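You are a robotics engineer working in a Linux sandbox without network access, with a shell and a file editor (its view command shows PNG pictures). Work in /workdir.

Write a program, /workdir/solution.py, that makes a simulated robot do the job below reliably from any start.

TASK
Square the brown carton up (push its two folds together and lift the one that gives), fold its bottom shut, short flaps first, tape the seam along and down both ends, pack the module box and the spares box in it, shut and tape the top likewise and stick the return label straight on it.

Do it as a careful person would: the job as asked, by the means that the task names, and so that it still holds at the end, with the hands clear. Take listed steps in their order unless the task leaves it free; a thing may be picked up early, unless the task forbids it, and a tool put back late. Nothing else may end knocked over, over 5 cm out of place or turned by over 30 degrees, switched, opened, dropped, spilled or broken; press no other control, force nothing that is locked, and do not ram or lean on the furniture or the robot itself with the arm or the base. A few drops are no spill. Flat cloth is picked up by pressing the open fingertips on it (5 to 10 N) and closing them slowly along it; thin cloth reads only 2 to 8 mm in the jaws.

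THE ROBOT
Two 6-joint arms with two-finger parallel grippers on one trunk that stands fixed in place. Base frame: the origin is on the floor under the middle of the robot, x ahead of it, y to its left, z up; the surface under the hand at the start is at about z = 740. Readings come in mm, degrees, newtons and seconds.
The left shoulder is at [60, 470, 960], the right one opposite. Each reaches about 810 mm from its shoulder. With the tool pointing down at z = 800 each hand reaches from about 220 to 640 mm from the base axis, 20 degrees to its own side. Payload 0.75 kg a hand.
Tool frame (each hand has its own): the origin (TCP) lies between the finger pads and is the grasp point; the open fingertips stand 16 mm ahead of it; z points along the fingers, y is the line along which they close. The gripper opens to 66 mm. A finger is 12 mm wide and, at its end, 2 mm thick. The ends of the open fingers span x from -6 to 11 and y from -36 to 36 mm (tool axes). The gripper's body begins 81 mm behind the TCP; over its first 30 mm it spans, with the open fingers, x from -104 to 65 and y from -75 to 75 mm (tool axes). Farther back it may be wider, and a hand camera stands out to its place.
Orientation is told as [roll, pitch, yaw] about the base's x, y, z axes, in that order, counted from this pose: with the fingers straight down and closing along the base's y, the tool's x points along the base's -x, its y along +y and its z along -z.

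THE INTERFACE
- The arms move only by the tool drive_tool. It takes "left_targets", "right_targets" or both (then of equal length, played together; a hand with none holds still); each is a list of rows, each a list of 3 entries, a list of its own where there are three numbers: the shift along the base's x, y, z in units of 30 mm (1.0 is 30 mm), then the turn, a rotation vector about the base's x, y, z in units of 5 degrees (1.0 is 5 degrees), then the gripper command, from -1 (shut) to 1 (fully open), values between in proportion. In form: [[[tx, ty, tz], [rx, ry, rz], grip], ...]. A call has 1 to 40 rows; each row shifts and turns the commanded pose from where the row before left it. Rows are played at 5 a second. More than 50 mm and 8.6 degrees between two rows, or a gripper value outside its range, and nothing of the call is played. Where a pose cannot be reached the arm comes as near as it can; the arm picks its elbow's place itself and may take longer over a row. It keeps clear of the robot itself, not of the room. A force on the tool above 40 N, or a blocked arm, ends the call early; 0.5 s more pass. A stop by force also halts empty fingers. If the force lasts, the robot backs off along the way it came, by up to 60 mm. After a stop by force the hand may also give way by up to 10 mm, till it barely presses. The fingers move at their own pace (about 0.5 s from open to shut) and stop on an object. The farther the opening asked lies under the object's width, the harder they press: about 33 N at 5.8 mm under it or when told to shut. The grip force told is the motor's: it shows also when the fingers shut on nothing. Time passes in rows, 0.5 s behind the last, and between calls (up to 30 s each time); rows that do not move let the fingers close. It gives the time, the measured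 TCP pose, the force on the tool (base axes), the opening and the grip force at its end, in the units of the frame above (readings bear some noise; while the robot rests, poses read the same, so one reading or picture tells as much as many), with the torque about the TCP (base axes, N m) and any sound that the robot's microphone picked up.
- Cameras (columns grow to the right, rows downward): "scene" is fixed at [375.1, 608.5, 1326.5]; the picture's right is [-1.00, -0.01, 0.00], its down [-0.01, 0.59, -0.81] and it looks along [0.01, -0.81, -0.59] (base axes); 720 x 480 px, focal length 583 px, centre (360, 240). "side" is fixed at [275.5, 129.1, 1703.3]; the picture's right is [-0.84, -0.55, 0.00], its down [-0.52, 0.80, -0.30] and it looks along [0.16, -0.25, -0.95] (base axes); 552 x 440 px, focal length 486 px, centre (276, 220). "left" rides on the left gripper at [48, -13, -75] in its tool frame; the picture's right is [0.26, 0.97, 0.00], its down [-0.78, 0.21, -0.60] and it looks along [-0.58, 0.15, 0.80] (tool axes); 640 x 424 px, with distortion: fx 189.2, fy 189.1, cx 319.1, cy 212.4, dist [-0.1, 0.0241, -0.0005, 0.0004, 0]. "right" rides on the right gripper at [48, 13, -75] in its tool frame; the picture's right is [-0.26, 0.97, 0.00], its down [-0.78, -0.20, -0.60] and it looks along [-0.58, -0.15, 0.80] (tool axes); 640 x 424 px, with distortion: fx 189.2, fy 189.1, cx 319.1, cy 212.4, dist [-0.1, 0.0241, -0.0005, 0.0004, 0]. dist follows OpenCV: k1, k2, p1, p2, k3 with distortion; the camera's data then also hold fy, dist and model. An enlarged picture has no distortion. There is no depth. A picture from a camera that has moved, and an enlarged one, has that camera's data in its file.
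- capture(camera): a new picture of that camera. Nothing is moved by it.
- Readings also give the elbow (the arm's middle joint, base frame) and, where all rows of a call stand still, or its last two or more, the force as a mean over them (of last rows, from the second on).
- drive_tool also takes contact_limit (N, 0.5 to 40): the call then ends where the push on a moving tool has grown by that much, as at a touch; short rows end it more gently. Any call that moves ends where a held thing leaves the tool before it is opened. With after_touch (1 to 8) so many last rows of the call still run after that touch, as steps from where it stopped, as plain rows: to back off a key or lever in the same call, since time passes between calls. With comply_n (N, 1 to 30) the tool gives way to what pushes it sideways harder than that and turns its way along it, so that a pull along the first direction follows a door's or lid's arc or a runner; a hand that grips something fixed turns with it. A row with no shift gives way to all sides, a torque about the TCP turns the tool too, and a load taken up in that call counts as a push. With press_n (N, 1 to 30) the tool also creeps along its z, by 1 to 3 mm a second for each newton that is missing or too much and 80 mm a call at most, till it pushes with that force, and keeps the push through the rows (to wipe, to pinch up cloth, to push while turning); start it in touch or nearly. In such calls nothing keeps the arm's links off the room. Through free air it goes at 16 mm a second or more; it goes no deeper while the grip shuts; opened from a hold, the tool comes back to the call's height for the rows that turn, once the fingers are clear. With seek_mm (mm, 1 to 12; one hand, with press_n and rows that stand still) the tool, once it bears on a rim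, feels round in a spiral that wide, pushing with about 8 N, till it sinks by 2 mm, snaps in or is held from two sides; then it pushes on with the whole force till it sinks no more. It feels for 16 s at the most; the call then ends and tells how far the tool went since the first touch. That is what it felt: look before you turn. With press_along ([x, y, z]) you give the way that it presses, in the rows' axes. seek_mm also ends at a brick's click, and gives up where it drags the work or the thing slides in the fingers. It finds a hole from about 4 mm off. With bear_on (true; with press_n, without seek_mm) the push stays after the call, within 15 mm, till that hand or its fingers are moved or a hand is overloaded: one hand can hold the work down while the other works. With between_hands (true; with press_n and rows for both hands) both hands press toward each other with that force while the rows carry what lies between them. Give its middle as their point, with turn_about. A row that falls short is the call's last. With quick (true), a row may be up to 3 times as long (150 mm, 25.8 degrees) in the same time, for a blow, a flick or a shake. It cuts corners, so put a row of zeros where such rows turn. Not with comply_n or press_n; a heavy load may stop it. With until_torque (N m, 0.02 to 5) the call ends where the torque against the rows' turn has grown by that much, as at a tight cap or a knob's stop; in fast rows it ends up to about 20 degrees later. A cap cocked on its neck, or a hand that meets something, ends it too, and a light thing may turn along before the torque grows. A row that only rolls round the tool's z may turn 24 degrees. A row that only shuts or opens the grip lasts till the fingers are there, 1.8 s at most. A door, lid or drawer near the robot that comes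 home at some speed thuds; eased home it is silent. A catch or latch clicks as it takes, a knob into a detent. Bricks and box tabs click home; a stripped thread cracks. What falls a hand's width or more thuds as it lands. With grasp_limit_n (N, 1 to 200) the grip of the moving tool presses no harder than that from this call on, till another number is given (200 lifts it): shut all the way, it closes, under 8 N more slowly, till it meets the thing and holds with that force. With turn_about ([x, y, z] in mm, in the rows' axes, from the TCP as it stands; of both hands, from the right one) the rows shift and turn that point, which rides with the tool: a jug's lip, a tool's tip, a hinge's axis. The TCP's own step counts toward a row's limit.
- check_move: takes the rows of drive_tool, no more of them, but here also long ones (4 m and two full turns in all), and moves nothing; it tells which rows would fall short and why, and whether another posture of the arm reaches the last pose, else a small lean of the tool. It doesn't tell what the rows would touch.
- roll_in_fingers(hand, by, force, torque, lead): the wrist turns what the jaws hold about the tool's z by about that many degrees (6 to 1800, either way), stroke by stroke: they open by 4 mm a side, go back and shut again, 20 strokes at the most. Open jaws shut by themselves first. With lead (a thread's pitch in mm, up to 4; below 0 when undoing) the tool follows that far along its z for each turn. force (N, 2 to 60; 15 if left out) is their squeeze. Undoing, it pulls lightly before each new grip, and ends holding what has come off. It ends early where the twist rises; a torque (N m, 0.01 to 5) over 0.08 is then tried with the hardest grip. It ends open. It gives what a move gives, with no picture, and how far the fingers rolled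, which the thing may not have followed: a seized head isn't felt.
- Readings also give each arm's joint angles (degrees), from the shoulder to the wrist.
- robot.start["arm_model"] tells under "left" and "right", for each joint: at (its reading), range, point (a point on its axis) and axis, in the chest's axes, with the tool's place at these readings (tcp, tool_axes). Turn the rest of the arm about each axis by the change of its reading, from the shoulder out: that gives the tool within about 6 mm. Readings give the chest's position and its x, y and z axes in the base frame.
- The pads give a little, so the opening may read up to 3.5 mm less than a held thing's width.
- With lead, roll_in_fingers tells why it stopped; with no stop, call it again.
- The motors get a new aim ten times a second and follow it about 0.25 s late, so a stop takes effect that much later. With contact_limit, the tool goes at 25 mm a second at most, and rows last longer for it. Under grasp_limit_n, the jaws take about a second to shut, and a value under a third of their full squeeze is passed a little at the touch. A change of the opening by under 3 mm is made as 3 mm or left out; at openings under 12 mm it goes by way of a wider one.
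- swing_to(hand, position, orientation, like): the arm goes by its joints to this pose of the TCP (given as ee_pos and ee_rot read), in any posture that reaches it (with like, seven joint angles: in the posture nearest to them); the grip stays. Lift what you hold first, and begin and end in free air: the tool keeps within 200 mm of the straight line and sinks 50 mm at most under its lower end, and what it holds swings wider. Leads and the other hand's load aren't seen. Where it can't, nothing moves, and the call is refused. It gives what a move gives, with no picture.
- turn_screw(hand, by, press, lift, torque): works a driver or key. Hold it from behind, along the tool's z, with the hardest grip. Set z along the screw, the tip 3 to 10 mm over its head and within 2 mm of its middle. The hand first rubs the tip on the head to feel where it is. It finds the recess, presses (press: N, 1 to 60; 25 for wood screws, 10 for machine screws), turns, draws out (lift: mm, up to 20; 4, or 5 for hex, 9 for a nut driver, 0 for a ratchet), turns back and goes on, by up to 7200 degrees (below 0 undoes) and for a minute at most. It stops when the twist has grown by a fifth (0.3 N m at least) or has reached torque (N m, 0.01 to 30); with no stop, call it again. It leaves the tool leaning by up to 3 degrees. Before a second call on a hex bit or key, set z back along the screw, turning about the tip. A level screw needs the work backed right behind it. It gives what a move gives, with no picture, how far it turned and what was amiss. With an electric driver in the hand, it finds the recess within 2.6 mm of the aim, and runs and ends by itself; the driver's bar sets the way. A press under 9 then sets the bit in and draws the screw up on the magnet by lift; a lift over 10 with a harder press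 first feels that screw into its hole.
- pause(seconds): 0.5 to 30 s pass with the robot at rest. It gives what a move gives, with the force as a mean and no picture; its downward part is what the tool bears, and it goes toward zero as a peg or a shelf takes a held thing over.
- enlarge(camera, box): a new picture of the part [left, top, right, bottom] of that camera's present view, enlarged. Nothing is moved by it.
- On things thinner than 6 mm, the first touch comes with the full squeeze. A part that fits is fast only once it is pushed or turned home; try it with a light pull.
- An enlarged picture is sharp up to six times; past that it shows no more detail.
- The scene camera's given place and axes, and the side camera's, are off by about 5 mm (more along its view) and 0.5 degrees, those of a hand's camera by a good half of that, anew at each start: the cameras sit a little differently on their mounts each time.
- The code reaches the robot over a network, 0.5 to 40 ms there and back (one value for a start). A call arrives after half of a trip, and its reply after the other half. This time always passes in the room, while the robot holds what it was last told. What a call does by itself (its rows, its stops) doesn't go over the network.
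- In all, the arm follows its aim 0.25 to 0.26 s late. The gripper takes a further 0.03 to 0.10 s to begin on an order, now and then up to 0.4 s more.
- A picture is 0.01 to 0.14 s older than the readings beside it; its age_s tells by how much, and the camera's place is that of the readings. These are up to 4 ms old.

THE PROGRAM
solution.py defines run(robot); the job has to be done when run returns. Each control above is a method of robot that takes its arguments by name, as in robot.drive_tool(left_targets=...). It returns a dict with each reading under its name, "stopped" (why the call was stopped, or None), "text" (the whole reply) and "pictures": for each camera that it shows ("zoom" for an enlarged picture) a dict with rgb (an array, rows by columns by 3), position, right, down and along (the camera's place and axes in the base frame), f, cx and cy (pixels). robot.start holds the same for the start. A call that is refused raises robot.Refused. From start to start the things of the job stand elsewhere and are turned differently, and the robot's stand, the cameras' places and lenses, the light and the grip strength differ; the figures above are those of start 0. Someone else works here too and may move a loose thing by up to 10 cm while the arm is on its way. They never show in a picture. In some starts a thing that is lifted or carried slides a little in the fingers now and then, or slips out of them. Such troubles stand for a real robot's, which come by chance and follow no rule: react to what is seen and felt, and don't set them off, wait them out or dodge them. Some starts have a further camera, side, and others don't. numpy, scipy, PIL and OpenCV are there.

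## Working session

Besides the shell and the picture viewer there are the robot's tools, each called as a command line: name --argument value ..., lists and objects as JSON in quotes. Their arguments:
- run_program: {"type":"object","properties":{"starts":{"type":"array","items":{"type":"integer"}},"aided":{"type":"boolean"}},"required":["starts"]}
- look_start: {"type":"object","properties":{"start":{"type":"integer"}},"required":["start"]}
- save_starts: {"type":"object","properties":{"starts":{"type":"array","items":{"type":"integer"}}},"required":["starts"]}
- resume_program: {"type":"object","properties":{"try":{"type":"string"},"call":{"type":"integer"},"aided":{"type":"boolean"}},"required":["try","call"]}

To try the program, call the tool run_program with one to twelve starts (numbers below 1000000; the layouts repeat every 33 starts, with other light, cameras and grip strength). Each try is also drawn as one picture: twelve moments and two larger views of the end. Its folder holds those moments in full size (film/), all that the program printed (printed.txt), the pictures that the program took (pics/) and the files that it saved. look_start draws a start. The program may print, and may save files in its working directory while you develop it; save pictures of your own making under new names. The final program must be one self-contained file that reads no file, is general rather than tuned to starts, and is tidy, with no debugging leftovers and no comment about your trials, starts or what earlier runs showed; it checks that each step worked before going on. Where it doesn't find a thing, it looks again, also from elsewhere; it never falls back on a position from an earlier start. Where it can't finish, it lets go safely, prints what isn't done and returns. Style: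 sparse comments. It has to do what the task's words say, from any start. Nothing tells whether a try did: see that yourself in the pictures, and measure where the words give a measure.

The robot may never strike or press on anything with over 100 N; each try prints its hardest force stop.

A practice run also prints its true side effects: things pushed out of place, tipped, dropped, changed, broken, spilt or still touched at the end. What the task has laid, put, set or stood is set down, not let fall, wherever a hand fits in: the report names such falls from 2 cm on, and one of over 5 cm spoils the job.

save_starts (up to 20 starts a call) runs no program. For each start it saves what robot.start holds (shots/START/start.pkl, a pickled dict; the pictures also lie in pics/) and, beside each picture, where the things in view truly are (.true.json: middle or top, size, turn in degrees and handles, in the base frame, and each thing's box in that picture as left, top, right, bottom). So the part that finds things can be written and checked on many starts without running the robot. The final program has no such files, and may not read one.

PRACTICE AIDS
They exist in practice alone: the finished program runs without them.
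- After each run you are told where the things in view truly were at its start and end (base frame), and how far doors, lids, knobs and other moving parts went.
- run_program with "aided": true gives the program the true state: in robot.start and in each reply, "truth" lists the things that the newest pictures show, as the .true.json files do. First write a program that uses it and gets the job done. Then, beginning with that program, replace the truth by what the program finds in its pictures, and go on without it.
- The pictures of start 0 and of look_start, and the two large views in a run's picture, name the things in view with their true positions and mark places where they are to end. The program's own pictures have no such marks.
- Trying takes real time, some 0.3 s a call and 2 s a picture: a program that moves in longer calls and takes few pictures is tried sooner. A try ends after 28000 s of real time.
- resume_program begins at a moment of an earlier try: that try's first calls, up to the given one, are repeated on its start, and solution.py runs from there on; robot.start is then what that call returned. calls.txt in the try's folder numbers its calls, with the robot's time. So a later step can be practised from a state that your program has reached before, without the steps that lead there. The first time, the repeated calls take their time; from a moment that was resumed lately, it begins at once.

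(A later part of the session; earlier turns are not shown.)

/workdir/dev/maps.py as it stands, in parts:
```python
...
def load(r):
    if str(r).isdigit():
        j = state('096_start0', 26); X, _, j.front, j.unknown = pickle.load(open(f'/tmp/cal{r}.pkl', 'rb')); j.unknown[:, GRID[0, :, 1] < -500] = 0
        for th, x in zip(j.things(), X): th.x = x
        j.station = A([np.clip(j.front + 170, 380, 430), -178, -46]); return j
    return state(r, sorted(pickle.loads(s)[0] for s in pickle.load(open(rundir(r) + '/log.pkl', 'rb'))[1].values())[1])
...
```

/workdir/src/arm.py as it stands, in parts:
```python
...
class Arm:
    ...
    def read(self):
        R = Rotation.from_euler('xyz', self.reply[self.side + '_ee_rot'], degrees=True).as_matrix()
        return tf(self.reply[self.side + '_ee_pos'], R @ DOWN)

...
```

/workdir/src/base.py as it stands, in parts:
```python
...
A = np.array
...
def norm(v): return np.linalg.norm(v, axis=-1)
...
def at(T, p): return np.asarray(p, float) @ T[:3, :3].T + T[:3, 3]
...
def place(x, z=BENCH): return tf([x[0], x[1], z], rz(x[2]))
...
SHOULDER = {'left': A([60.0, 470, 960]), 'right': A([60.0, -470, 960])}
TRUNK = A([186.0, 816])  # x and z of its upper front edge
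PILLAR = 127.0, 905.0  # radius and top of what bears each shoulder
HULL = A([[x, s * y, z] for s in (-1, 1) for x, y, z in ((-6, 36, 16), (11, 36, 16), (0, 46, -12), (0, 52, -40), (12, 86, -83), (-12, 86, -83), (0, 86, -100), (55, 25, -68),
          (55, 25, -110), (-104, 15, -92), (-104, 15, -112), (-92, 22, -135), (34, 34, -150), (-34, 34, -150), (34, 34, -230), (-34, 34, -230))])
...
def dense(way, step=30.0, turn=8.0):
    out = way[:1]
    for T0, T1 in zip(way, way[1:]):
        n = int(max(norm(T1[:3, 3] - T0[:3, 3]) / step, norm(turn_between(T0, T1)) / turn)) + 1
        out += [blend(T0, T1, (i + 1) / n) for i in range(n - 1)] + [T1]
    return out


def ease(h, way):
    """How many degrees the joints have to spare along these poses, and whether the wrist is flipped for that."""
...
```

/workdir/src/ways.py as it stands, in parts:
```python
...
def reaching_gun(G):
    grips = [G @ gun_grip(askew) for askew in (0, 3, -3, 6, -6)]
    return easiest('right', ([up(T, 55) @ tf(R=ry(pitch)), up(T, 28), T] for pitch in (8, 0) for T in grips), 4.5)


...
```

```bash
cd /workdir; cat src/know.py; sed -n 1,290p src/job.py
```

```text
# ---------------------------------------------------------------- keeping track of things

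SURVEY = [(((400, 220), 400, -10, 10, 0), ((380, -200), 400, 20, 10, 0)),
          (((400, 120), 400, -40, 25, 80), ((400, -170), 400, 80, 30, 50)),
          (((420, 100), 400, -10, 30, -70), ((400, -170), 380, 100, 35, -70)),
          (((400, -80), 400, -90, 30, -90), ((460, -480), 360, 0, 8, 0)),
          (((400, -120), 400, -80, 35, 0), ((450, -450), 380, -10, 25, 90)),
          (((400, -80), 380, -100, 40, 110), ((400, -300), 400, 100, 30, 150)),
          (((350, 20), 330, -50, 5, 90), ((400, -350), 380, 60, 35, 0))]


class Watcher(Arms):
    def __init__(self, robot):
        super().__init__(robot)
        self.carton, self.gun, self.feeder = flat_carton(), tape_gun(), label_feeder()
        self.boxes = [box('module box', 'pink', (160, 52, 30)), box('spares box', 'green', (95, 50, 32))]
        self.away = []

    def things(self, *without):
        gone = [t.name for t in (*without, *self.away)]
        return [t for t in (self.carton, *self.boxes, self.gun, self.feeder) if t.name not in gone]

    def room(self, *without): return Room(self.unknown, self.things(*without))
    def looks(self): return [self.look(camera) for camera in (*HANDS, 'scene')]

    def tour(self, floor=None, higher=0):
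        views = []
        for i, pair in enumerate(SURVEY):
            self.enter(floor, **{h: [eye([*p, BENCH + higher], *r)] for h, (p, *r) in zip(HANDS, pair)})
            views += self.looks() if i in (1, 3) else [self.look(h) for h in HANDS]
        return views

    def survey(self):
        """Find all things, and from them what is amiss in the arms and cameras."""
        cameras, things = [self.left.camera, self.right.camera, self.scene], self.things()
        for higher in (0, 50):
            views = self.tour(920, higher)
            for camera in cameras:
                camera.balance([v.rgb for v in views if v.camera is camera])
            align(views, things[:4])
            for thing in things:
                thing.x, thing.match = spot(views, thing)
            if min(t.match for t in things) > 0.35:
                fit(views, things, cameras)
                if min(t.match for t in things) > 0.5:
                    break
        else:
            raise Trouble(f'the {min(things, key=lambda t: t.match).name} is not to be seen')
        for arm in self.arm.values():
            arm.calibrate()
        self.front, self.unknown = heights(views, things)
        self.station = plan_station(self.room(self.carton, *self.boxes), self.front)

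    def locate(self, thing, views, within=130):
        """Fit the thing to these views, from its last place and else from where it is spotted; tells if it was seen."""
        old, results = thing.x, []
        for afresh in (False, True):
            if afresh:
                x, share = spot(views, thing, old, within)
                if share < 0.35:
                    break
                thing.x = np.r_[x[:2], old[2] + wrap(x[2] - old[2], thing.period), old[3:]]
            fit(views, [thing], others=self.things(thing))
            results.append((thing.support * thing.match, thing.match, thing.x))
            if thing.match > 0.8:
                break
        thing.score, thing.match, x = max(results, key=lambda r: r[0])
        thing.x = x if thing.match > 0.5 else old
        return thing.match > 0.5

    def likeliest(self, views, variants, within=130):
        """The variant of a thing that fits best, if any does; the first is the one expected."""
        found = [t for t in variants if self.locate(t, views, within)]
        return max(found, key=lambda t: t.score * (1.1 if t is variants[0] else 1), default=None)

    def lookout(self, h, thing, avoid=None):
        return easiest(h, lookouts(h, thing.faces(thing.x).mean((0, 1))), 12, self.room(), avoid)

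    def stand_by(self, h, thing, way=()):
        """Bring that hand where it sees the thing and leaves the other one free to go its way."""
        busy = self.arm[other(h)]
        self.enter(**{h: self.lookout(h, thing, swept(busy.side, way or [busy.goal], busy.outline))})

    def find(self, thing, *variants):
        """Look for a thing from both sides, and else everywhere; returns the variant of it that fits best."""
        h = HANDS[int(thing.x[1] > 0)]
        first = self.lookout(h, thing)
        self.enter(**{h: first, other(h): self.lookout(other(h), thing, swept(h, first))})
        for within in (250, 999):
            found = self.likeliest(self.looks() if within < 999 else self.tour(higher=70), [thing, *variants], within)
            if found:
                return found
        raise Trouble(f'the {thing.name} is not to be seen')

    def review(self):
        """See which state the carton is in."""
        seen = self.find(self.carton, *variants(self.carton))
        self.carton = flat_carton(seen.x[:3]) if seen.state == 'lying' and seen.x[3] < 7 else seen

    def confirm(self, thing):
        """A last look before the hand touches the thing."""
        old = thing.x
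        if self.locate(thing, self.looks()) and norm(thing.x[:3] - old[:3]) > 10:
            raise Trouble(f'the {thing.name} has moved')
        thing.x = old

    def approach(self, thing, plan, idle=None):
        """Go to the start of the ways that plan() gives, and from there plan again with a new look at the thing."""
        ways = plan()
        for i in range(4):
            x, taken = thing.x, dict(ways)
            if idle:
                busy = self.arm[other(idle)]
                taken[idle] = self.lookout(idle, thing, swept(busy.side, ways[busy.side], busy.outline))
            self.enter(**taken)
            if not self.locate(thing, self.looks()):
                self.find(thing)
            elif norm(thing.x[:3] - x[:3]) < 2 * i:
                thing.x = x
                return ways
            ways = plan()
            if all(norm(way[0][:3, 3] - self.arm[h].goal[:3, 3]) < 25 and norm(turn_between(way[0], self.arm[h].goal)) < 14
                   for h, way in ways.items()):
                self.enter(0, **ways)
                return ways
        raise Trouble(f'the {thing.name} does not stay in one place')

    def in_hand(self, h, thing, grip, *cameras):
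        """The thing's pose in the tool's frame, from the expected one."""
        views = [self.look(camera) for camera in (h, *cameras)]
        guesses = [Held(thing, views[0].hand(), grip, pitch) for pitch in (0, -9, 9)]
        for held in guesses:
            fit(views, [held], others=self.things())
        held = max(guesses, key=lambda t: t.support * t.match * (1.1 if t is guesses[0] else 1))
        thing.match = held.match
        return inv(held.hand) @ held.pose() if held.match > 0.5 else grip

# ---------------------------------------------------------------- the job

SLACK = np.zeros(3)


def part(ways, i, j=None): return {h: way[i:j] for h, way in ways.items()}


class Job(Watcher):
    def __init__(self, robot):
        super().__init__(robot)
        self.label, self.held, self.hold, self.attempt = return_label(), None, None, 0
        self.pushes, self.shoved = 0, 0

    def grasp(self, h, thing, plan, width, idle=None, **limit):
        """Shut the fingers on a thing; the way that plan() gives comes down to the grasp in its third pose."""
        arm, way = self.arm[h], self.approach(thing, lambda: {h: plan()}, idle)[h]
        self.move(h, way[1], hold=1)
        self.settle(h, within=2)
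        self.confirm(thing)
        self.move(h, way[2], step=8, hold=1)
        if norm(arm.miss()) > 7:
            raise Trouble(f'the fingers do not get down round the {thing.name}')
        self.move(h, grip=-1, rows=6, **limit)
        if abs(arm.width() - width) > 4:
            raise Trouble(f'the {thing.name} is not between the fingers')
        return way

    def lift(self, h, thing, way, weight):
        self.held = h, thing, way[:3]
        self.away.append(thing)
        self.arm[h].bear(weight, at(inv(way[2]) @ thing.pose(), cloud(thing.local, 40)))
        self.move(h, way[1::-1], step=12, hold=1)

    def set_down(self, T):
        h, thing, _ = self.held
        arm = self.arm[h]
        self.move(h, up(T, 18), step=15)
        arm.bear()
        self.move(h, T, step=5, hold=1)
        if not arm.gripping() or arm.miss()[2] > 12:
            raise Trouble(f'the {thing.name} does not come down in its place')
        self.move(h, grip=min(1, arm.width() / 33 - 0.15), rows=4, grasp_limit_n=200)
        self.held = None
        self.away.remove(thing)
        self.move(h, up(T, 60), step=15)

    def put_back(self):
        h, _, way = self.held
        self.enter(**{h: way, other(h): [HOME[other(h)]]})
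        self.set_down(way[2])

    def carry(self, h, thing, Q, target=None):
        """Bring a box to the pose Q, which rides with the thing `target` if there is one."""
        def plan():
            found = plan_carry(h, thing, Q, self.room(thing))
            if not found:
                raise Trouble(f'the {thing.name} is out of reach')
            return found

        self.move(h, grip=1)
        way = self.grasp(h, thing, plan, thing.size[1] - 1, other(h), grasp_limit_n=18)
        self.lift(h, thing, way, 1.5)
        grip = inv(way[2]) @ thing.pose()
        Q = way[5] @ grip
        self.move(h, way[3:5], step=20, hold=1)
        if target:
            Q = inv(target.pose()) @ Q
            self.locate(target, self.looks())
            Q = target.pose() @ Q
        T = Q @ inv(self.in_hand(h, thing, grip, other(h)))
        self.move(h, up(T, max(way[4][2, 3] - T[2, 3], 30)))
        self.settle(h, within=2)
        self.set_down(T)
        thing.x = A([*Q[:2, 3], yaw_of(Q)])
        self.move(h, up(T, max(way[4][2, 3] - T[2, 3], 60)))

    def park(self, thing, keep_out, wanted=None):
        h, Q = plan_parking(thing, self.room(thing), keep_out, self.front, wanted)
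        self.carry(h, thing, Q)
        self.find(thing)

    def clear_away(self, clouds, later=()):
        """Set the boxes aside that lie in the way of these clouds of points."""
        zone = Room(footprint(*clouds), [])
        for thing in self.boxes:
            if thing not in self.away and zone(at(thing.pose(), cloud(thing.local, 10))).min() < 12:
                self.park(thing, footprint(*clouds, *later))

    def drag(self, x):
        high = 140 * sd(self.wall_angle() - 1.5)
        self.go(gl=-1, gr=-1)
        ways = self.approach(self.carton, lambda: dragging(self.carton.pose(), place(x), self.room(self.carton), high))
        self.go(**{h: up(way[1], 14) for h, way in ways.items()}, step=15)
        self.go(**part(ways, 1, 2), step=6)
        self.go(fl=-5 * EZ, fr=-5 * EZ, rows=2, hold=1)
        ways = {h: [up(T, self.arm[h].miss()[2]) for T in way[1:-1]] for h, way in ways.items()}
        self.go(**part(ways, 0, 1), **{'f' + h[0]: 2.5 * unit(tip(way[-1]) - tip(way[-2])) - 5 * EZ for h, way in ways.items()}, rows=2)
        self.go(**part(ways, 1), step=12, hold=1)
        self.go(**{h: up(arm.pose(), 60 + high) for h, arm in self.arm.items()}, fl=SLACK, fr=SLACK)
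        self.carton = flat_carton(x)
        self.review()

    def make_room(self):
        for slack in (0, 2, 4, 6, 8):
            room, flat = self.room(self.carton, *self.boxes), flat_carton(self.carton.x[:3])
            plan = plan_squaring(flat, self.boxes, room, self.front, self.station, slack)
            if plan:
                x, clouds = plan
                tube = Tube('inverted', self.station, 90, [90] * 4)
                self.clear_away(clouds, flip_clouds(tube, *plan_flip(tube, room, self.front)))
                if (x == flat.x).all():
                    return
                self.drag(x)
        raise Trouble('there is no room to square the carton up')

    def wall_angle(self): return 1.5 if self.carton.state == 'flat' else self.carton.x[3]

    def square_up(self):
        if self.wall_angle() > 78 - self.attempt:
            return
        if self.wall_angle() < 15 or spare(squaring(self.carton.pose())) < 2:
            self.make_room()
        carton, planned, a = self.carton, self.carton.x, self.wall_angle()
        self.go(gl=-1, gr=-1)
        self.approach(carton, lambda: squaring(carton.pose()))
        if norm(carton.x[:3] - planned[:3]) > 25:
            raise Trouble('the carton has moved')
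        L, R = self.touch_folds(a)
        self.lift_fold(L, R, self.push_folds(R, a))
        self.carton = Tube('lying', carton.x, 85)
        self.review()
        if self.wall_angle() <= 77 - self.attempt:
            raise Trouble('the walls do not stand square')

    def touch_folds(self, a):
        """Set a fingertip against each fold; returns the carton's pose as each hand feels it."""
        C = self.carton.pose()
        self.go(left=at_left_fold(C, -110, 28), right=at_right_fold(C, 254, 22))
        self.settle(*HANDS)
        self.confirm(self.carton)
        self.go(left=at_left_fold(C, -109, 5), right=at_right_fold(C, 254, 5), step=4, hold=1)
        L = up(C, self.feel('left') - BENCH - 1.5)
        self.go(left=at_left_fold(L, -109, 1), fl=-8 * EZ)
        R = up(C, self.feel('right') - BENCH + (-0.4, -1.8, 1)[self.pushes % 3]) @ tf([-8, 0, 0])

        def before_fold(d): return tf(d * C[:3, 0]) @ lifting(R, a)

        self.go(right=[before_fold(19), before_fold(16)], step=4 + a / 4, hold=1)
        self.settle('right', within=0.8)
        self.go(right=before_fold(11), step=3, hold=1)
        R = up(R, np.clip(-self.right.miss()[2], -3, 3))
        self.go(right=before_fold(0), step=4, hold=1)
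        self.pushes += 1
        return L, R

    def push_folds(self, R, a):
        """Raise the right fold a little and push till it gives; returns the angle of the walls then."""
        def span(): return norm(tip(self.left.pose()) - tip(self.right.pose()))

        ex, b = R[:3, 0], min(a + 22, 90)
        self.go(fl=7 * ex - 8 * EZ, fr=10 * closing(R, a), rows=6, hold=1)
        before = span()
        self.go(right=arc(R, a, b), fr=10 * closing(R, b), step=5, hold=1)
        for force in (14, 18, 22, 26):
            if span() > before - 5:
                self.go(fl=0.75 * force * ex - 8 * EZ, fr=force * closing(R, b), rows=3, hold=1)
        if span() > before - 5:
            self.go(right=lifting(R, a), fl=SLACK, fr=SLACK, step=8)
            raise Trouble('the folds do not give')
        return b

    def lift_fold(self, L, R, a):
        """From the upright on, the left hand is in the way, and the right one holds the carton by pressing down."""
        ex, b = R[:3, 0], min(a + 15, 92)
        self.go(right=arc(R, a, b), fr=11 * closing(R, b), fl=7 * ex - 8 * EZ, step=8)
        self.go(right=arc(R, b, 95), fr=9 * closing(R, 95), fl=6 * ex - 8 * EZ, step=10, hold=1)
        self.go(fr=-6 * ex - 18 * EZ, rows=3, hold=1)
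        self.go(left=squaring(L)['left'][3:], fl=SLACK)
        self.go(right=arc(R, 95, OVERBEND), fr=-16 * EZ, step=8, hold=2)
        for force in (20, 24, 28):
            if tip(self.right.pose())[2] > at(R, right_fold(OVERBEND))[2] + 4:
                self.go(fr=-force * EZ, rows=2, hold=2)
        self.go(right=arc(R, OVERBEND, 115), fr=SLACK, step=10)
        self.go(right=arc(up(R, 2), 115, 88), step=10)
        self.go(right=up(self.right.goal, 12), step=4)
        self.go(right=tf(50 * ex + 60 * EZ) @ self.right.goal)

    def stand(self):
        tube, arm = self.carton, self.right
        if tube.state == 'lying':
            self.clear_away([tube_cloud(tube, standing(tube, self.station)[1])])
            self.go(gr=1)
            way = self.approach(tube, lambda: {'right': standing(tube, self.station)[0]}, 'left')['right']
            self.go(right=way[1], step=15)
            self.settle('right')
            self.confirm(tube)
            self.go(right=way[2:4], step=12, hold=1)
            self.pinch('right')
            arm.bear(1.1, at(inv(way[3]), [tube.middle()[:3, 3]]))
            self.go(right=way[4:-2], step=15, hold=1)
            arm.bear()
            self.go(right=way[-2], step=5, hold=1)
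            self.go(gr=-0.3, rows=4)
            self.go(right=way[-1], step=15)
            self.carton = Tube('inverted', landing(self.station), tube.x[3])
            self.find(self.carton)
        self.slide()

    def measure(self):
        if not self.locate(self.carton, self.looks()) and not self.attempt:
            raise Trouble('the carton is not where it should be')
        return self.carton.rim()

    def fold_short_flaps(self):
        """The right hand stays on both of them."""
        tube = self.carton

        def ways():
            U = tube.rim()
            return {'left': [up(short_left(U, -15), 70), short_left(U, -15), short_left(U, 105)],
                    'right': [up(short_right(U, -12), 50), short_right(U, -12), on_both_short(U)]}

        self.go(gl=-0.33, gr=1)
        way = self.approach(tube, ways)
        self.confirm(tube)
        self.go(**part(way, 1, 2))
        U = tube.rim()
        ex = U[:3, 0]
        self.go(left=short_left(U, 0), right=short_right(U, 0), step=8)
        self.go(left=short_left(U, 15), right=short_right(U, 15), fl=4 * ex, fr=-4 * ex, step=5)
        self.go(left=[short_left(U, a) for a in range(30, 106, 15)], right=[short_right(U, a) for a in range(30, 106, 15)],
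                fl=-5 * EZ, fr=-4 * EZ, step=10)
        self.go(right=on_both_short(U), step=6, hold=1)
        self.go(left=[short_left(U, 60), up(short_left(U, -15), 45)], fl=SLACK, fr=-10 * EZ, hold=1)
        tube.x[[3, 5, 7]] = 89, 100, 100
        if not self.locate(tube, self.looks()) or tube.x[3] < 80:
            tube.x[[3, 5, 7]] = 70, 0, 0
            raise Trouble('the short flaps have not gone in')

    def take_long_flap(self):
        """A twist bends the left flap over the short ones without pushing the carton away, and frees the right hand."""
        tube = self.carton
        U = tube.rim()
        way = creasing(U, min(tube.x[6], 57))
        self.enter(U[2, 3] + 20, left=way)
        self.go(gl=0.1 if tube.x[6] < 35 else -0.15, rows=2)
        self.go(left=way[1], step=15, hold=1)
        self.pinch('left')
        self.go(left=way[2:8], fl=-5 * EZ, turn=4, hold=1)
        if self.right.push.any():
            self.go(right=up(self.right.goal, 110), fr=SLACK, step=15)
        self.go(left=way[8:], turn=4, hold=1)
        tube.x[5:] = 90, 57, 90

    def fold_long_flap(self, h):
        """The push is straight down, unless the other hand holds the carton."""
        tube, side, press = self.carton, -SIGN[h], self.arm[other(h)].push

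        def on(a): return long_flap(tube.rim(), h, side, a)

        a = min(tube.x[5 + side], 75)
        self.move(h, grip=-1)
        self.enter(tube.rim()[2, 3] + 20, **{h: [back(on(a - 15), 65), on(a - 15), on(90)]})
        inward, a = -side * self.measure()[:3, 1] * press.any(), min(tube.x[5 + side], 75)
        self.move(h, on(a - 15))
        self.move(h, on(a), step=8)
        for b in (b for b in (-10, 15, 35, 52, 72, 90) if b > a + 5):
            force = min(1 + (b - a) / 4, 5 + b / 10) if b < 90 else 18
            self.move(h, on(b), push=force * (cd(b) * inward - sd(b) * EZ), step=6, hold=b // 90,
                      **{'f' + other(h)[0]: press - 0.7 * force * cd(b) * inward})
            if b > 70 and self.arm[h].miss()[2] > 8:
                raise Trouble('a long flap does not go down')
        if self.arm[h].miss()[2] < -9:
            raise Trouble('the hand has slipped off a long flap')
        tube.x[5 + side] = 90

    def fold_long_flaps(self):
        """The left hand stays on both of them."""
        tube = self.carton
        self.fold_long_flap('right')
        if self.left.gripping():
            self.go(fl=SLACK)
            self.unpinch('left', grip=-0.35)
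            self.go(left=up(self.left.goal, 45))
            tube.x[6] = 40
        self.fold_long_flap('left')
        U = tube.rim()
        one = self.left.goal
```

```bash
cd /workdir; sed -n 291,600p src/job.py
```

```text
        self.go(left=up(one, 7), fl=SLACK, step=4)
        for share in (0.33, 0.67, 1):
            self.go(left=up(blend(one, on_both_long(U), share), 7), gl=2 * share - 1, step=8)
        self.go(left=on_both_long(U), fl=-14 * EZ, step=3, hold=1)
        self.go(right=up(self.right.goal, 100), fr=SLACK)
        tube.x[3:] = 90
        self.stand_by('right', tube)
        self.carton = self.likeliest(self.looks(), [tube, *variants(tube)]) or tube
        if min(self.carton.x[[4, 6]]) < 75 or self.left.miss()[2] > 10:
            raise Trouble('a long flap stands open')

    def shove_gun(self, d):
        self.go(gr=0.5)
        way = self.grasp('right', self.gun, lambda: shoving_gun(self.gun.pose(), d), 21)
        self.go(right=way[3], step=8, hold=1)
        self.gun.x, self.shoved = self.gun.x + [d, 0, 0], self.shoved + d
        self.go(gr=0.5, rows=4)
        self.go(right=way[4], step=15)

    def take_gun(self):
        """A gun that lies too near the trunk is slid outward first."""
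        def within_reach(d): return ease('right', reaching_gun(tf([d, 0, 0]) @ self.gun.pose()))[0] > 4

        if self.gun.x[0] < 430 and not within_reach(0):
            self.shove_gun(next((d for d in range(15, 120, 5) if within_reach(d - 8)), 30))
        self.go(gr=0.5)
        self.lift('right', self.gun, self.grasp('right', self.gun, lambda: reaching_gun(self.gun.pose()), 21), 4.5)

    def return_gun(self):
        if self.shoved > 30:
            self.shove_gun(-self.shoved)

    def tape(self):
        """Roll the tape up one end, along the seam and down the other end; tells whether it was heard to run so."""
        U = self.carton.rim()
        grip = self.in_hand('right', self.gun, inv(gun_grip()))

        def T(*p): return rolling(U, *p) @ inv(grip)
        def aside(z): return U @ tool([-70, 55, z], -50, 45)

        self.enter(right=[T(*p) for p in TAPE_PASS])
        grip = self.in_hand('right', self.gun, grip, 'left', 'scene')
        if self.gun.match < 0.5 and self.attempt < 2:
            raise Trouble('the tape gun has turned in the fingers')
        ex, self.right.point = U[:3, 0], at(grip, ROLLER + [0, 0, 29])
        self.go(right=T(132, -37, 35))
        self.settle('right')
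        self.go(right=T(115, -37, 35), step=5)
        self.listen()
        self.go(fr=-6 * ex, fl=4 * ex - 14 * EZ, rows=4, hold=1)
        self.go(right=T(115, -4, 35), step=6)
        self.go(right=T(114, 22, 30), fr=SLACK, fl=-14 * EZ, step=4)
        near = self.listen()
        self.go(right=[T(92, 22, 22), T(90, 12, 20)], step=6)
        self.go(fr=-7 * EZ, rows=3, hold=1)
        self.go(right=T(25, 12, 10), fr=-2 * ex - 7 * EZ, step=8, hold=1)
        self.go(left=up(self.left.goal, 30), fl=SLACK, step=10)
        self.go(left=aside(35), gl=0)
        self.go(left=aside(3.5), step=8)
        self.go(fl=-16 * EZ, rows=3, hold=1)
        self.go(right=[T(-50, 12, -20), T(-90, 12, -44)], step=8, hold=1)
        self.go(right=[T(-112, 15, -50), T(-124, 3, -55), T(-124, -14, -58)], fr=SLACK, fl=-3 * ex - 16 * EZ, step=5, hold=1)
        along = self.listen()
        self.go(right=T(-115, -14, -58), fr=6 * ex, rows=4, hold=1)
        self.go(right=T(-115, -45, -58), step=5, hold=1)
        self.go(right=T(-140, -45, -58), fr=SLACK, step=8)
        far = self.listen()
        self.right.point = TIP
        self.go(right=[T(-140, 50, -25), T(0, 70, 0)], step=20)
        return all('rip' in sound for sound in (near, along, far)) and ('snap' not in along or self.carton.taped)

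    def seal(self):
        if max(self.carton.x[[4, 6]]) < 75:
            self.slide()
            if self.carton.x[3] < 80:
                self.bend(132, 0)
                self.slide()
            if max(self.carton.x[[4, 6]]) < 41:
                self.fold_short_flaps()
            self.take_long_flap()
        self.fold_long_flaps()
        self.take_gun()
        whole = self.tape()
        self.go(left=up(self.left.goal, 15), fl=SLACK, step=5)
        self.go(left=back(up(self.left.goal, 15), 70))
        self.put_back()
        self.review()
        if min(self.carton.x[[4, 6]]) < 78:
            raise Trouble('the tape does not hold the flaps')
        self.carton = Tube(self.carton.state, self.carton.x, 90, [90] * 4, taped=True)
        if not whole:
            raise Trouble('the tape has not run from end to end')

    def turn_over(self):
        tube = self.carton
        if tube.state == 'upright':
            return
        x, sense = plan_flip(tube, self.room(tube, *self.boxes), self.front)
        self.clear_away(flip_clouds(tube, x, sense))
        self.go(gl=1, gr=1)
        ways = self.approach(tube, lambda: flipping(tube.x, x, sense)[0])
        path = flipping(tube.x, x, sense)[1]

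        def squeeze(i, force=7): return {'f' + h[0]: -SIGN[h] * force * path[i][:3, :3] @ DIAGONAL for h in HANDS}

        self.go(**part(ways, 1, 2))
        self.settle(*HANDS)
        self.confirm(tube)
        self.go(**part(ways, 2, 3), step=6)
        self.go(**squeeze(0), rows=4, hold=1)
        self.go(**part(ways, 3, 5), step=15)
        self.go(**part(ways, 5, 14), **squeeze(11))
        self.go(**part(ways, 14, -3), **squeeze(-1), hold=1)
        self.go(**part(ways, -3, -2), step=6, hold=1)
        self.carton = Tube('upright', x)
        self.go(**squeeze(0, 0), rows=3)
        self.go(**part(ways, -2, -1), step=10)
        self.go(**part(ways, -1))
        self.find(self.carton)

    def pinch(self, *hands):
        self.go(**{'g' + h[0]: -1 for h in hands}, rows=4)
        if not all(1 < self.arm[h].width() < 6 for h in hands):
            raise Trouble('the card is not between the fingers')

    def unpinch(self, *hands, grip=0.1):
        self.go(**{'g' + h[0]: grip for h in hands}, rows=3)
        self.go(**{h: back(self.arm[h].goal, 60) for h in hands})

    def slide(self):
        """Draw the open carton to the station, if it is not there."""
        tube = self.carton
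        for _ in range(3):
            tube.face(self.station[2])
            wide = max(tube.x[[4, 6]]) < 35
            shift, turn = (32, 12) if not wide else (12, 6) if self.attempt else (20, 9)
            if norm(tube.x[:2] - self.station[:2]) < shift and abs(tube.x[2] - self.station[2]) < turn:
                return
            self.clear_away([tube_cloud(tube, [tube.middle(), tube.middle([*self.station, 90])])])
            h = max(HANDS, key=lambda h: min(spare(sliding(tube, self.station, h)), 10) + (h == 'right') * (3 if wide else -3))
            self.move(h, grip=0.2 if wide else -0.1)
            way = self.approach(tube, lambda: sliding(tube, self.station, h), other(h))[h]
            self.move(h, way[1], step=15, hold=1)
            self.pinch(h)
            self.move(h, way[2:], step=20, hold=1)
            tube.x[:3] = self.station
            self.unpinch(h, grip=0.1 if wide else -0.35)
            self.find(tube)
        raise Trouble('the carton does not come along')

    def bend(self, walls, flaps):
        """Bend the walls or the long flaps to these angles, and let them spring back."""
        tube = self.carton
        self.go(gl=0.2, gr=0.2)
        ways = self.approach(tube, lambda: bending(tube, walls, flaps))
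        self.go(**part(ways, 1, 2), step=15, hold=1)
        self.pinch(*HANDS)
        self.go(**part(ways, 2), hold=1)
        self.go(**{h: way[-2:-5:-1] for h, way in ways.items()})
        tube.x[[3, 4, 6]] = min(walls, 90), 0.45 * flaps, 0.45 * flaps
        self.unpinch(*HANDS)
        self.find(tube)

    def open_up(self):
        self.slide()
        self.bend(90, -60)
        self.slide()

    def pack(self, thing):
        tube = self.carton
        Q = up(tube.pose(), 7 + sum(t.size[2] for t in self.boxes if t in self.away))

        def plan(P=None, margin=0): return plan_carry('right', thing, Q, self.room(thing), P, margin)

        self.find(thing)
        if (np.abs(at(inv(Q), thing.pose()[:3, 3]))[:2] > [100, 70]).any():
            if not plan(margin=min(3 * self.attempt, 6)):
                self.park(thing, 0 * self.unknown, plan)
            self.carry('right', thing, Q, tube)
        self.away.append(thing)

    def peel(self):
        feeder = self.feeder
        self.find(feeder)
        hold = label_hold(up(feeder.pose(), 75), label_place(self.carton.rim()))
        self.go(gl=-0.2)
        way = self.approach(feeder, lambda: {'left': peeling(up(feeder.pose(), 75), hold)}, 'right')['left']
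        self.go(left=way[1])
        self.settle('left')
        self.confirm(feeder)
        self.go(left=way[2], step=8, hold=1)
        self.go(gl=-1, rows=4)
        self.go(left=way[3], step=4, hold=1)
        self.go(left=way[4], step=6, hold=1)
        self.go(left=way[5], step=15, hold=1)
        paper = at(feeder.pose(), np.insert(border(0, (50, 84)), 2, 75, axis=1))[None]
        if np.median([(v.shows(paper) @ colours('white', 'grey')).mean() for v in self.looks()]) > 0.7:
            raise Trouble('the label has stayed on the feeder')
        self.hold = hold

    def pat(self, Q, *places):
        self.go(gr=0.1)
        self.enter(Q[2, 3], right=[over_label(Q, places[0], 60), over_label(Q, places[-1], 0)])
        for y in places:
            self.go(right=over_label(Q, y, 15), step=15)
            self.go(right=over_label(Q, y, 3), step=6)
            self.go(fr=-6 * EZ, rows=2, hold=1)
            self.go(right=up(self.right.goal, 12), fr=SLACK)

    def lay_label(self):
        tube, hold, grip = self.carton, self.hold, label_grip(self.hold)
        self.left.bear(0, at(grip, cloud(self.label.local, 30)))
        way = self.approach(tube, lambda: {'left': laying(label_place(tube.rim()), hold)}, 'right')['left']
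        self.left.bear()
        Q = label_place(tube.rim())
        self.go(left=up(way[1], 14))
        slip = grip @ inv(self.in_hand('left', self.label, grip, 'right', 'scene'))
        self.go(left=up(way[1], 14) @ slip)
        self.settle('left')
        self.go(left=[T @ slip for T in way[1:]], step=4, hold=1)
        self.pat(Q, 40, 15)
        self.hold = None
        self.go(left=on_label(Q, -35, 14, hold, 62) @ slip, gl=-0.6, rows=4)
        self.go(left=on_label(Q, -70, 14, hold, 62) @ slip, step=5, hold=1)
        self.go(left=on_label(Q, -120, 80, hold, 62))

    def stick(self):
        tube = self.carton
        if self.hold:
            self.lay_label()
        Q = label_place(tube.rim())
        self.pat(Q, -10, -30, -44)
        self.go(right=over_label(Q, -44, 90))
        self.find(tube)
        label = return_label(Q[2, 3] + 0.5 - BENCH, [*Q[:2, 3], yaw_of(Q)])
        if not self.locate(label, self.looks(), 80):
            raise Trouble('the label is not to be seen on the carton')
        if abs(wrap(label.x[2] - tube.x[2], 90)) > 6:
            print('Not done: the label is not straight')

    def let_go(self):
        """Release what is pinched, draw the hands back, and put back what has been taken up."""
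        keep = self.held[0] if self.held else 'left' if self.hold else None
        pressing = [h for h, arm in self.arm.items() if arm.goal[2, 2] < -0.6 and not arm.gripping()]
        for h, arm in self.arm.items():
            arm.relax()
            arm.point = TIP
            if h != keep or self.held and not arm.gripping():
                arm.bear()
            if h != keep and arm.gripping():
                self.move(h, grip=min(1, arm.width() / 33 - 0.3), rows=3, grasp_limit_n=200)
        for h, arm in self.arm.items():
            with suppress(Trouble):
                away = EZ if h in pressing else np.maximum(-arm.goal[:3, 2], [-1, -1, 0.5])
                self.move(h, tf(50 * away) @ arm.goal, step=12, hold=1)
        if self.held and self.arm[keep].gripping():
            self.put_back()
        elif self.held:
            self.move(keep, grip=1, grasp_limit_n=200)
            self.away.remove(self.held[1])
            self.held = None

    def steps(self):
        return [('finding the things', self.survey), ('squaring the carton up', self.square_up), ('standing it on end', self.stand),
                ('shutting and taping its bottom', self.seal), ('turning it over', self.turn_over), ('spreading its flaps', self.open_up),
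                *((f'packing the {thing.name}', lambda thing=thing: self.pack(thing)) for thing in self.boxes),
                ('shutting and taping its top', self.seal), ('peeling the label off', self.peel), ('sticking it on', self.stick),
                ('putting the tape gun back', self.return_gun)]


def run(robot):
    job = Job(robot)
    steps = job.steps()
    for i, (what, step) in enumerate(steps):
        for job.attempt in range(8):
            try:
                if job.attempt:
                    job.let_go()
                if job.attempt and i:
                    job.review()
                step()
                break
            except Trouble as why:
                print(f'Trouble with {what}: {why}')
        else:
            with suppress(Trouble):
                job.let_go()
            print('Not done:', ', '.join(what for what, _ in steps[i:]))
            return
```

```bash
cd /workdir; cat dev/dry2.py; cat dev/st.py; ls runs | tail -30; cat /tmp/sub.py; cat S L
```

```text
# dry run of the steps from a saved state: reach, limits and plain errors only
exec(open('/workdir/dev/st.py').read())
Arms.call = lambda self, name, **k: (setattr(Dev, 'n', Dev.n + 1), name == 'swing_to' and print('  hop', k['hand'], A(k['position']).round()), dict(stopped=None, text='', heard='rip'))[2]
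Arms.listen = lambda self: 'rip'
Arms.look = lambda self, h: type("V", (), dict(shows=lambda s, P: np.zeros((1, 1, 10))))()
Arm.joints = lambda self: self.q - self.offset
Arms.feel = lambda self, h: BENCH + 1.5
def width(self):
    names = [f.name for f in traceback.extract_stack()]
    if self.grip > -1: return 33 * (1 + self.grip)
    return 49 if 'carry' in names else 21 if 'grasp' in names or 'put_back' in names else 2.5
Arm.width = width
def loc(self, t, views, within=0): t.match, t.score = 1, 100; return True
Watcher.locate = loc; Watcher.likeliest = _likeliest
Watcher.in_hand = lambda self, h, t, g, *c: (setattr(t, "match", 1), g)[1]
_drag = Job.drag
def drag(self, x): print('  drag', x); _drag(self, x)
Job.drag = drag
_carry = Job.carry
def carry(self, h, thing, Q, target=None): print('  carry', h, thing.name, Q[:2, 3].round()); _carry(self, h, thing, Q, target)
Job.carry = carry
_travel = Arms.travel
def travel(self, paths):
    g = self.apart(**paths)
    if g < 45: print('  gap', int(g), list(paths), 'now', int(self.apart()), [f.name for f in traceback.extract_stack()][-5:-2])
    _travel(self, paths)
Arms.travel = travel
say = lambda *a: None; keep = lambda j: None
def dry(j, first=1, last=99):
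    j.label, j.held, j.hold, j.attempt, j.heard, j.pushes, j.shoved = return_label(), None, None, 0, "", 0, 0
    if not isinstance(j.carton, Tube): j.carton.state = 'flat'
    Dev.n = 0
    for i, (what, step) in list(enumerate(j.steps()))[first:last + 1]:
        try: step()
        except Trouble as why: print('  TROUBLE', i, why, ' '.join(f'{f.name}:{f.lineno}' for f in traceback.extract_tb(why.__traceback__)[1:])); return
    print('  ok', Dev.n)
if __name__ == '__main__':
    for r in sys.argv[1:]:
        print(r); t0 = time.time()
        if r.isdigit():
            j = state('096_start0', 26); X, _, j.front, j.unknown = pickle.load(open(f'/tmp/cal{r}.pkl', 'rb')); j.unknown[:, GRID[0, :, 1] < -500] = 0
            for th, x in zip(j.things(), X): th.x = x
        else: j = state(r, sorted(pickle.loads(s)[0] for s in pickle.load(open(rundir(r) + '/log.pkl', 'rb'))[1].values())[1])
        j.away = []; j.station = plan_station(j.room(j.carton, *j.boxes), j.front); print('  station', j.station); dry(j)
import glob, time, sys, json
from PIL import Image
for f in 'base view shape see arm ways plan know job hook'.split(): exec(open(f'/workdir/src/{f}.py').read())
np.set_printoptions(suppress=True, linewidth=220, precision=1)
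def rundir(run): return glob.glob(f'/workdir/runs/{run}*')[0]
def state(run, n):
    S = pickle.load(open(rundir(run) + '/log.pkl', 'rb'))[1]
    d = thaw([s for s in S.values() if pickle.loads(s)[0] == n][0])[2]
    job = object.__new__(Job); job.__dict__.update(d); return job
def sees(run): return thaw(open(rundir(run) + '/log.pkl', 'rb').read())[0]
def pics(run):
    shots = pickle.load(open(rundir(run) + '/log.pkl', 'rb'))[2]
    files = sorted(glob.glob(rundir(run) + '/pics/*.png'), key=lambda f: int(f.split('/')[-1].split('_')[0]))[-len(shots):]
    assert all(f.endswith(c + '.png') for f, (_, c) in zip(files, shots))
    return {n: f for f, (n, _) in zip(files, shots)}
def rgb(f): return A(Image.open(f).convert('RGB'))
def lit(run, views):
    P = pics(run)
    for v in views: v.rgb = rgb(P[v.n])
    return views
def sheet(ims, cols, out='/tmp/o.png'):
    h, w = max(i.shape[0] for i in ims), max(i.shape[1] for i in ims); W = np.zeros((h * -(-len(ims) // cols), w * cols, 3), np.uint8)
    for k, i in enumerate(ims): W[k // cols * h:k // cols * h + i.shape[0], k % cols * w:k % cols * w + i.shape[1]] = i
    Image.fromarray(W).save(out)
117_start14
118_start14
119_start14
120_start14
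121_start20
122_start22
122_start25
122_start47
122_start48
122_start50
122_start53
123_start25
124_start50
125_start50
126_start23
126_start26
126_start29
126_start30
126_start31
126_start32
127_start33
127_start34
127_start35
127_start36
127_start58
127_start81
127_start83
127_start84
128_start36
129_start36
def sub(f, a, b, n=1):
    f = '/workdir/src/' + f; s = open(f).read(); assert s.count(a) == n, (f, a, s.count(a)); open(f, 'w').write(s.replace(a, b))
#!/bin/bash
# S n : steps and troubles of the last n runs
cd /workdir; date; for r in $(ls -t runs | head -$1); do echo "== $r $(grep STEP runs/$r/log.txt | sed 's/\[\([0-9]*\)\] STEP \([0-9]*\).*/\2@\1/' | tr '\n' ' ')"; grep "TROUB\|CRASH\|HELD label\|SEE label \[" runs/$r/log.txt | sed 's/(the readings are from//' | cut -c1-190; done
#!/bin/bash
# L run from [to]
awk -v a=${2:-0} -v b=${3:-9999} '{n=substr($1,2)+0; if (n>=a && n<=b) print}' runs/$1*/log.txt | grep -v "tour:" | sed -e 's/ 0d / /g; s/-0\b/0/g; s/ w0.0//g; s/w66.0/o/g; s/w65.[0-9]/o/g; s/(the readings are.*//' | cut -c1-${W:-200}
```

```bash
cd /workdir; cat src/hook.py
```

```text
# ======== development hooks
import pickle, time, traceback, base64, zlib, copy, io
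np.set_printoptions(suppress=True, linewidth=200)
class Dev:
    n = 0; log = []; now = {}; out = None; states = {}; STATE = None; override = (); last = 99; pics = 0; tries = 3; first = 0; instead = None; watch = (); shots = []; quiet = False
def say(*a):
    if Dev.out is None: Dev.out = open('log.txt', 'w')
    t = ' '.join(map(str, a)).replace('. ', ' ').replace('.]', ']').replace('[ ', '[')
    while '  ' in t: t = t.replace('  ', ' ')
    print(f'[{Dev.n}]', t.replace('[ ', '['), file=Dev.out, flush=True)
_call = Arms.call
def call(self, name, **k):
    Dev.n += 1
    r = _call(self, name, **k)
    Dev.reply = r
    if name == 'capture': Dev.shots.append((Dev.n, k['camera']))
    if name == 'capture': Dev.now.update({t['name']: t for t in r.get('truth', [])})
    if name in ('drive_tool', 'swing_to'):
        Dev.now = {}
        hs = [h for h in HANDS if h + '_targets' in k or k.get('hand') == h]
        extra = [f'{a}: {b}'[:150] for a, b in r.items() if not any(w in a for w in ('_ee_', 'contact_force', 'moment', 'gripper_width', 'grip_force', 'joint', 'elbow', 'chest', 'text', 'clock', 'truth', 'pictures', 'mean force', 'so far', 'stopped in')) and b is not None]
        if 'out of reach' in r['text']: extra.append(r['text'][r['text'].index('out of reach'):][:160].replace('\n', ' '))
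        fr = [f for f in traceback.extract_stack() if f.name not in ('call', 'go', 'move', 'enter', 'travel', 'hop', 'settle', 'approach', 'stand_by', 'find', 'feel')][-1]
        say(f'{fr.name[:6]}:{fr.lineno}', 'hop' if name == 'swing_to' else '', ' | '.join(f"{h[0]} {tip(self.arm[h].pose()).round()} e{self.arm[h].miss().round()} {norm(turn_between(self.arm[h].goal, self.arm[h].pose())):.0f}d F{A(r[h + '_contact_force']).round()} w{r[h + '_gripper_width']}" for h in hs), *extra)
        if fr.name in Dev.watch and not Dev.now:
            Dev.n += 1; Dev.shots.append((Dev.n, 'scene')); t = true_carton({t['name']: t for t in _call(self, 'capture', camera='scene')['truth']})
            if t: say('   true', t[0][:3, 3].round(), f'yaw{yaw_of(t[0]):.0f} rise{np.degrees(np.arcsin(t[0][2, 0])):.0f} a{t[1]:.0f}', *(f'{k}{v[1]:.0f}' for k, v in t[2].items() if abs(v[1]) > 3))
    return r
Arms.call = call
_look = Arms.look
def look(self, h):
    v = _look(self, h); v.n = Dev.n; return v
Arms.look = look
NAMES = {'brown carton': 'fw', **{f'brown carton {n} wall': n[0] + 'w' for n in ('left', 'right', 'back')},
         **{f'brown carton {n} {e} flap': n[0] + e[0] for n in ('left', 'right', 'back', 'front') for e in ('top', 'bottom')}}
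def true_carton(now):
    t = {NAMES[n]: v for n, v in now.items() if n in NAMES}
    if len(t) < 3: return None
    a = ([t[n]['now'] for n in ('lw', 'rw') if n in t] + [180 - t[n]['now'] for n in ('bw',) if n in t] + [90])[0]
    c = [A([-100, 0, 3.5]), A([100, 0, 3.5])]; c += [c[1] + 140 * A([cd(a), 0, sd(a)]), c[0] + 140 * A([cd(a), 0, sd(a)])]
    M, hinge = {}, {}
    for i, n in enumerate('frbl'):
        p, q = c[i], c[(i + 1) % 4]; u = unit(q - p); m = np.cross(u, EY); H = 44 if i % 2 else 48
        W = tf((p + q) / 2 - 1.75 * m - (c[0] + c[2]) / 2, np.column_stack([u, EY, m])); M[n + 'w'] = W[:3, 3]
        for e, s in (('b', -1), ('t', 1)):
            hinge[n + e] = at(W, [0, s * H, 0])
            if n + e in t: M[n + e] = at(W @ tf([0, s * H, 0], rx(s * t[n + e]['now'])), [0, s * 36, 0])
    P, Q = A([M[n] for n in t]), A([t[n]['centre'] for n in t], float)
    R = Rotation.align_vectors(Q - Q.mean(0), P - P.mean(0))[0].as_matrix(); B = tf(Q.mean(0) - R @ P.mean(0), R)
    return B, a, {n: (at(B, p), t[n]['now'] if n in t else np.nan) for n, p in hinge.items()}
def true_x(thing, now):
    if thing.name == 'carton':
        r = true_carton(now)
        if r is None: return None, ''
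        B, a, flaps = r; state = getattr(thing, 'state', 'flat')
        if state in ('flat', 'lying'):
            C = B @ tf([-70 * cd(a), 0, -3.5 - 70 * sd(a)]); x = A([*C[:2, 3], yaw_of(C), a, 0, 0, 0, 0])
            return x[:len(thing.x)], f'z{C[2, 3]:.0f} a{a:.0f} up{B[2, 2]:.2f}'
        x = A([*B[:2, 3], thing.x[2] + wrap(yaw_of(B) - thing.x[2], 180), a if B[2, 1] < 0 else 180 - a, 0, 0, 0, 0]); U = place(x, B[2, 3] + 46)
        for i, p in enumerate(([0, -72, 0], [102, 0, 0], [0, 72, 0], [-102, 0, 0])): x[4 + i] = min(flaps.values(), key=lambda f: norm(f[0] - at(U, p)))[1]
        return x, f'z{B[2, 3]:.0f} up{B[2, 1]:.3f}'
    g = now.get({'tape gun': 'blue tape gun', 'label feeder': 'return label', 'label': 'return label'}.get(thing.name, thing.name))
    if g is None: return None, ''
    return A([*g['centre'][:2], thing.x[2] + wrap(g['yaw'] - thing.x[2], thing.period)]), f"z{g['centre'][2]:.0f} t{g['tilt']}"
def light(views):
    out = []
    for v in views:
        w = copy.copy(v); w.rgb = w.sorted = None; w.camera = copy.deepcopy(v.camera); out.append(w)
    return out
_locate = Watcher.locate
def locate(self, thing, views, within=130):
    e = dict(n=Dev.n, thing=copy.deepcopy(thing), others=copy.deepcopy(self.things(thing)), views=light(views), now=dict(Dev.now))
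    ok = _locate(self, thing, views, within); x, note = true_x(thing, Dev.now); e.update(true=x, got=thing.x.copy()); Dev.log.append(e)
    if ok or not Dev.quiet: say('SEE', thing.name, getattr(thing, 'state', ''), thing.x.round(), f'm{thing.match:.2f} s{thing.score:.0f}', '' if ok else 'LOST', *(('err', (thing.x - x).round(), note) if x is not None else ()))
    if x is not None and (getattr(thing, 'state', thing.name) in Dev.override): thing.x = np.where(np.isnan(x), thing.x, x); return True
    return ok
Watcher.locate = locate
_likeliest = Watcher.likeliest
def likeliest(self, views, variants, within=130):
    if len(variants) == 1: return _likeliest(self, views, variants, within)
    global say
    keep, said = say, []
    say = lambda *a: said.append(a)
    try: t = _likeliest(self, views, variants, within)
    finally: say = keep
    say(*said[variants.index(t) if t else 0], 'of', [int(v.score) for v in variants]); return t
Watcher.likeliest = likeliest
_in_hand = Watcher.in_hand
def in_hand(self, h, thing, grip, *cameras):
    G = _in_hand(self, h, thing, grip, *cameras); D = G @ inv(grip); g = Dev.now.get({'tape gun': 'blue tape gun'}.get(thing.name, thing.name)); T = self.arm[h].pose() @ G
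    note = ''
    if g and 'gun' in thing.name: note = f"err centre {((at(T, [0, 0, 29]) - g['centre']) @ T[:3, :3]).round()} handle {((at(T, [-93, -16, 29]) - g['handles'][0]) @ T[:3, :3]).round()}"
    elif thing.name == 'label':
        g = Dev.now.get('return label'); note = g and f"err {(T[:3, 3] - g['centre']).round()} yaw {wrap(yaw_of(T) - g['yaw'], 180):.0f} tilt {np.degrees(np.arccos(T[2, 2])):.0f} vs {g['tilt']}"
    elif g: note = f"err {(at(T, [0, 0, thing.size[2] / 2]) - g['centre']).round()} yaw {wrap(yaw_of(T) - g['yaw'], 180):.0f} tilt {g['tilt']}"
    say('HELD', thing.name, f'm{thing.match:.2f}', D[:3, 3].round(1), vr(D[:3, :3]).round(1), note); return G
Watcher.in_hand = in_hand
class Loader(pickle.Unpickler):
    def find_class(self, module, name): return globals()[name] if name in ('Arm', 'Camera', 'Thing', 'Tube', 'View', 'Held') else super().find_class(module, name)
class Saver(pickle.Pickler):
    def reducer_override(self, o):
        if type(o).__name__ in ('Arm', 'Camera', 'Thing', 'Tube', 'View', 'Held'):
            import types
            return types.SimpleNamespace, (), {**{k: v for k, v in o.__dict__.items() if k != 'reply'}, 'cls': type(o).__name__}
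        return NotImplemented
def freeze(o):
    f = io.BytesIO(); Saver(f).dump(o); return f.getvalue()
def thaw(data):
    import types
    memo = {}
    def fix(o):
        if isinstance(o, types.SimpleNamespace):
            if id(o) not in memo:
                n = memo[id(o)] = object.__new__(globals()[o.cls]); n.__dict__.update({k: fix(v) for k, v in o.__dict__.items() if k != 'cls'})
            return memo[id(o)]
        if isinstance(o, dict): return {k: fix(v) for k, v in o.items()}
        return type(o)(map(fix, o)) if isinstance(o, (list, tuple)) else o
    keep = pickle.loads(data); return fix(keep)
def keep(job): Dev.states[Dev.n] = freeze((Dev.n, Dev.i, {k: v for k, v in job.__dict__.items() if k not in ('robot', 'reply')}))
def marked(name):
    f = getattr(Job, name)
    def g(self, *a, **k):
        if Dev.n not in Dev.states: keep(self)
        say('MARK', name); return f(self, *a, **k)
    setattr(Job, name, g)
for _name in ('touch_folds', 'fold_short_flaps', 'tape', 'let_go'): marked(_name)
def run(robot):
    job = Job(robot)
    if Dev.STATE:
        Dev.n, Dev.first, d = thaw(zlib.decompress(base64.b64decode(Dev.STATE))); job.__dict__.update(d)
        for arm in job.arm.values(): arm.reply = robot.start
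    try:
        for i, (what, step) in list(enumerate(job.steps()))[Dev.first:Dev.last + 1]:
            Dev.i = i; keep(job); say('STEP', i, what)
            if i == Dev.first and Dev.instead: step = lambda: Dev.instead(job)
            for job.attempt in range(Dev.tries):
                try:
                    if job.attempt: job.let_go()
                    if job.attempt and i: job.review()
                    step(); break
                except Trouble as why:
                    where = ' '.join(f'{f.name}:{f.lineno}' for f in traceback.extract_tb(why.__traceback__)[1:])
                    print(f'[{Dev.n}] {i} {str(why)[:110]}'); say('TROUBLE', str(why)[:100], where); job.looks()
            else:
                with suppress(Trouble): job.let_go()
                print('Not done', i); return
    except Exception: say('CRASH', traceback.format_exc()); raise
    finally: open('log.pkl', 'wb').write(freeze((Dev.log, Dev.states, Dev.shots)))
def only_tape(job):
    job.tape(); job.carton = Tube(job.carton.state, job.carton.x, 90, [90] * 4, taped=True); job.find(job.carton)
```

```bash
cd /workdir; ls /tmp/cal*.pkl | wc -l; cat > /tmp/cmp.py <<'E'
exec(open('/workdir/dev/st.py').read())
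BALLS = A([[x, s * y, z, r] for s in (-1, 1) for x, y, z, r in ((0, 30, -9, 22), (-2, 32, -44, 37), (21, 52, -49, 15), (-1, 52, -89, 33), (56, 10, -83, 14), (-92, 11, -114, 25), (-47, 0, -123, 37), (3, 0, -152, 43), (0, 0, -200, 30))], float)
def old(h, way):
    P = np.vstack([at(T, HULL) for T in dense(way)])
    return (P[:, ::2] - TRUNK).max(1).min(), np.maximum(norm((P - SHOULDER[h])[:, :2]) - PILLAR[0], P[:, 2] - PILLAR[1]).min()
def new(h, way):
    P = A([at(T, BALLS[:, :3]) for T in dense(way)])
    a = norm((P[..., ::2] - [172.5, 832]).clip(0)) - BALLS[:, 3]
    b = norm((np.dstack([norm((P - SHOULDER[h])[..., :2]), P[..., 2]]) - [107, 910]).clip(0)) - BALLS[:, 3]
    return a.min(), b.min()
for r in range(33):
    try: X, _, front, unknown = pickle.load(open(f'/tmp/cal{r}.pkl', 'rb'))
    except Exception as e: print(r, 'none'); continue
    G = place(X[3]); way = reaching_gun(G)
    print(r, X[3].round(), 'ease', round(ease('right', way)[0], 1), 'old', A(old('right', way)).round(), 'new', A(new('right', way)).round())
E
python3 /tmp/cmp.py
```

```text
11
0 [ 444. -524.   11.] ease 29.3 old [54. 37.] new [60. 88.]
1 none
2 [ 492. -486.   22.] ease 35.8 old [95. 93.] new [120. 142.]
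3 [ 439. -498.    6.] ease 22.1 old [46. 29.] new [52. 64.]
4 none
5 [ 503. -407.   11.] ease 6.7 old [95. 76.] new [119. 118.]
6 none
7 none
8 [ 522. -420.   24.] ease 35.8 old [122. 106.] new [152. 156.]
9 none
10 none
11 [ 532. -413.   -3.] ease 16.5 old [117.  99.] new [142. 143.]
12 none
13 none
14 none
15 none
16 [ 433. -403.    6.] ease 8.9 old [42. 23.] new [47. 53.]
17 none
18 none
19 [ 491. -471.   -1.] ease 10.5 old [95. 57.] new [102. 102.]
20 none
21 none
22 none
23 none
24 [ 429. -467.   -3.] ease 4.6 old [35. 15.] new [40. 44.]
25 none
26 none
27 [ 397. -469.   15.] ease 6.0 old [13.  6.] new [17. 32.]
28 none
29 none
30 none
31 none
32 none
```

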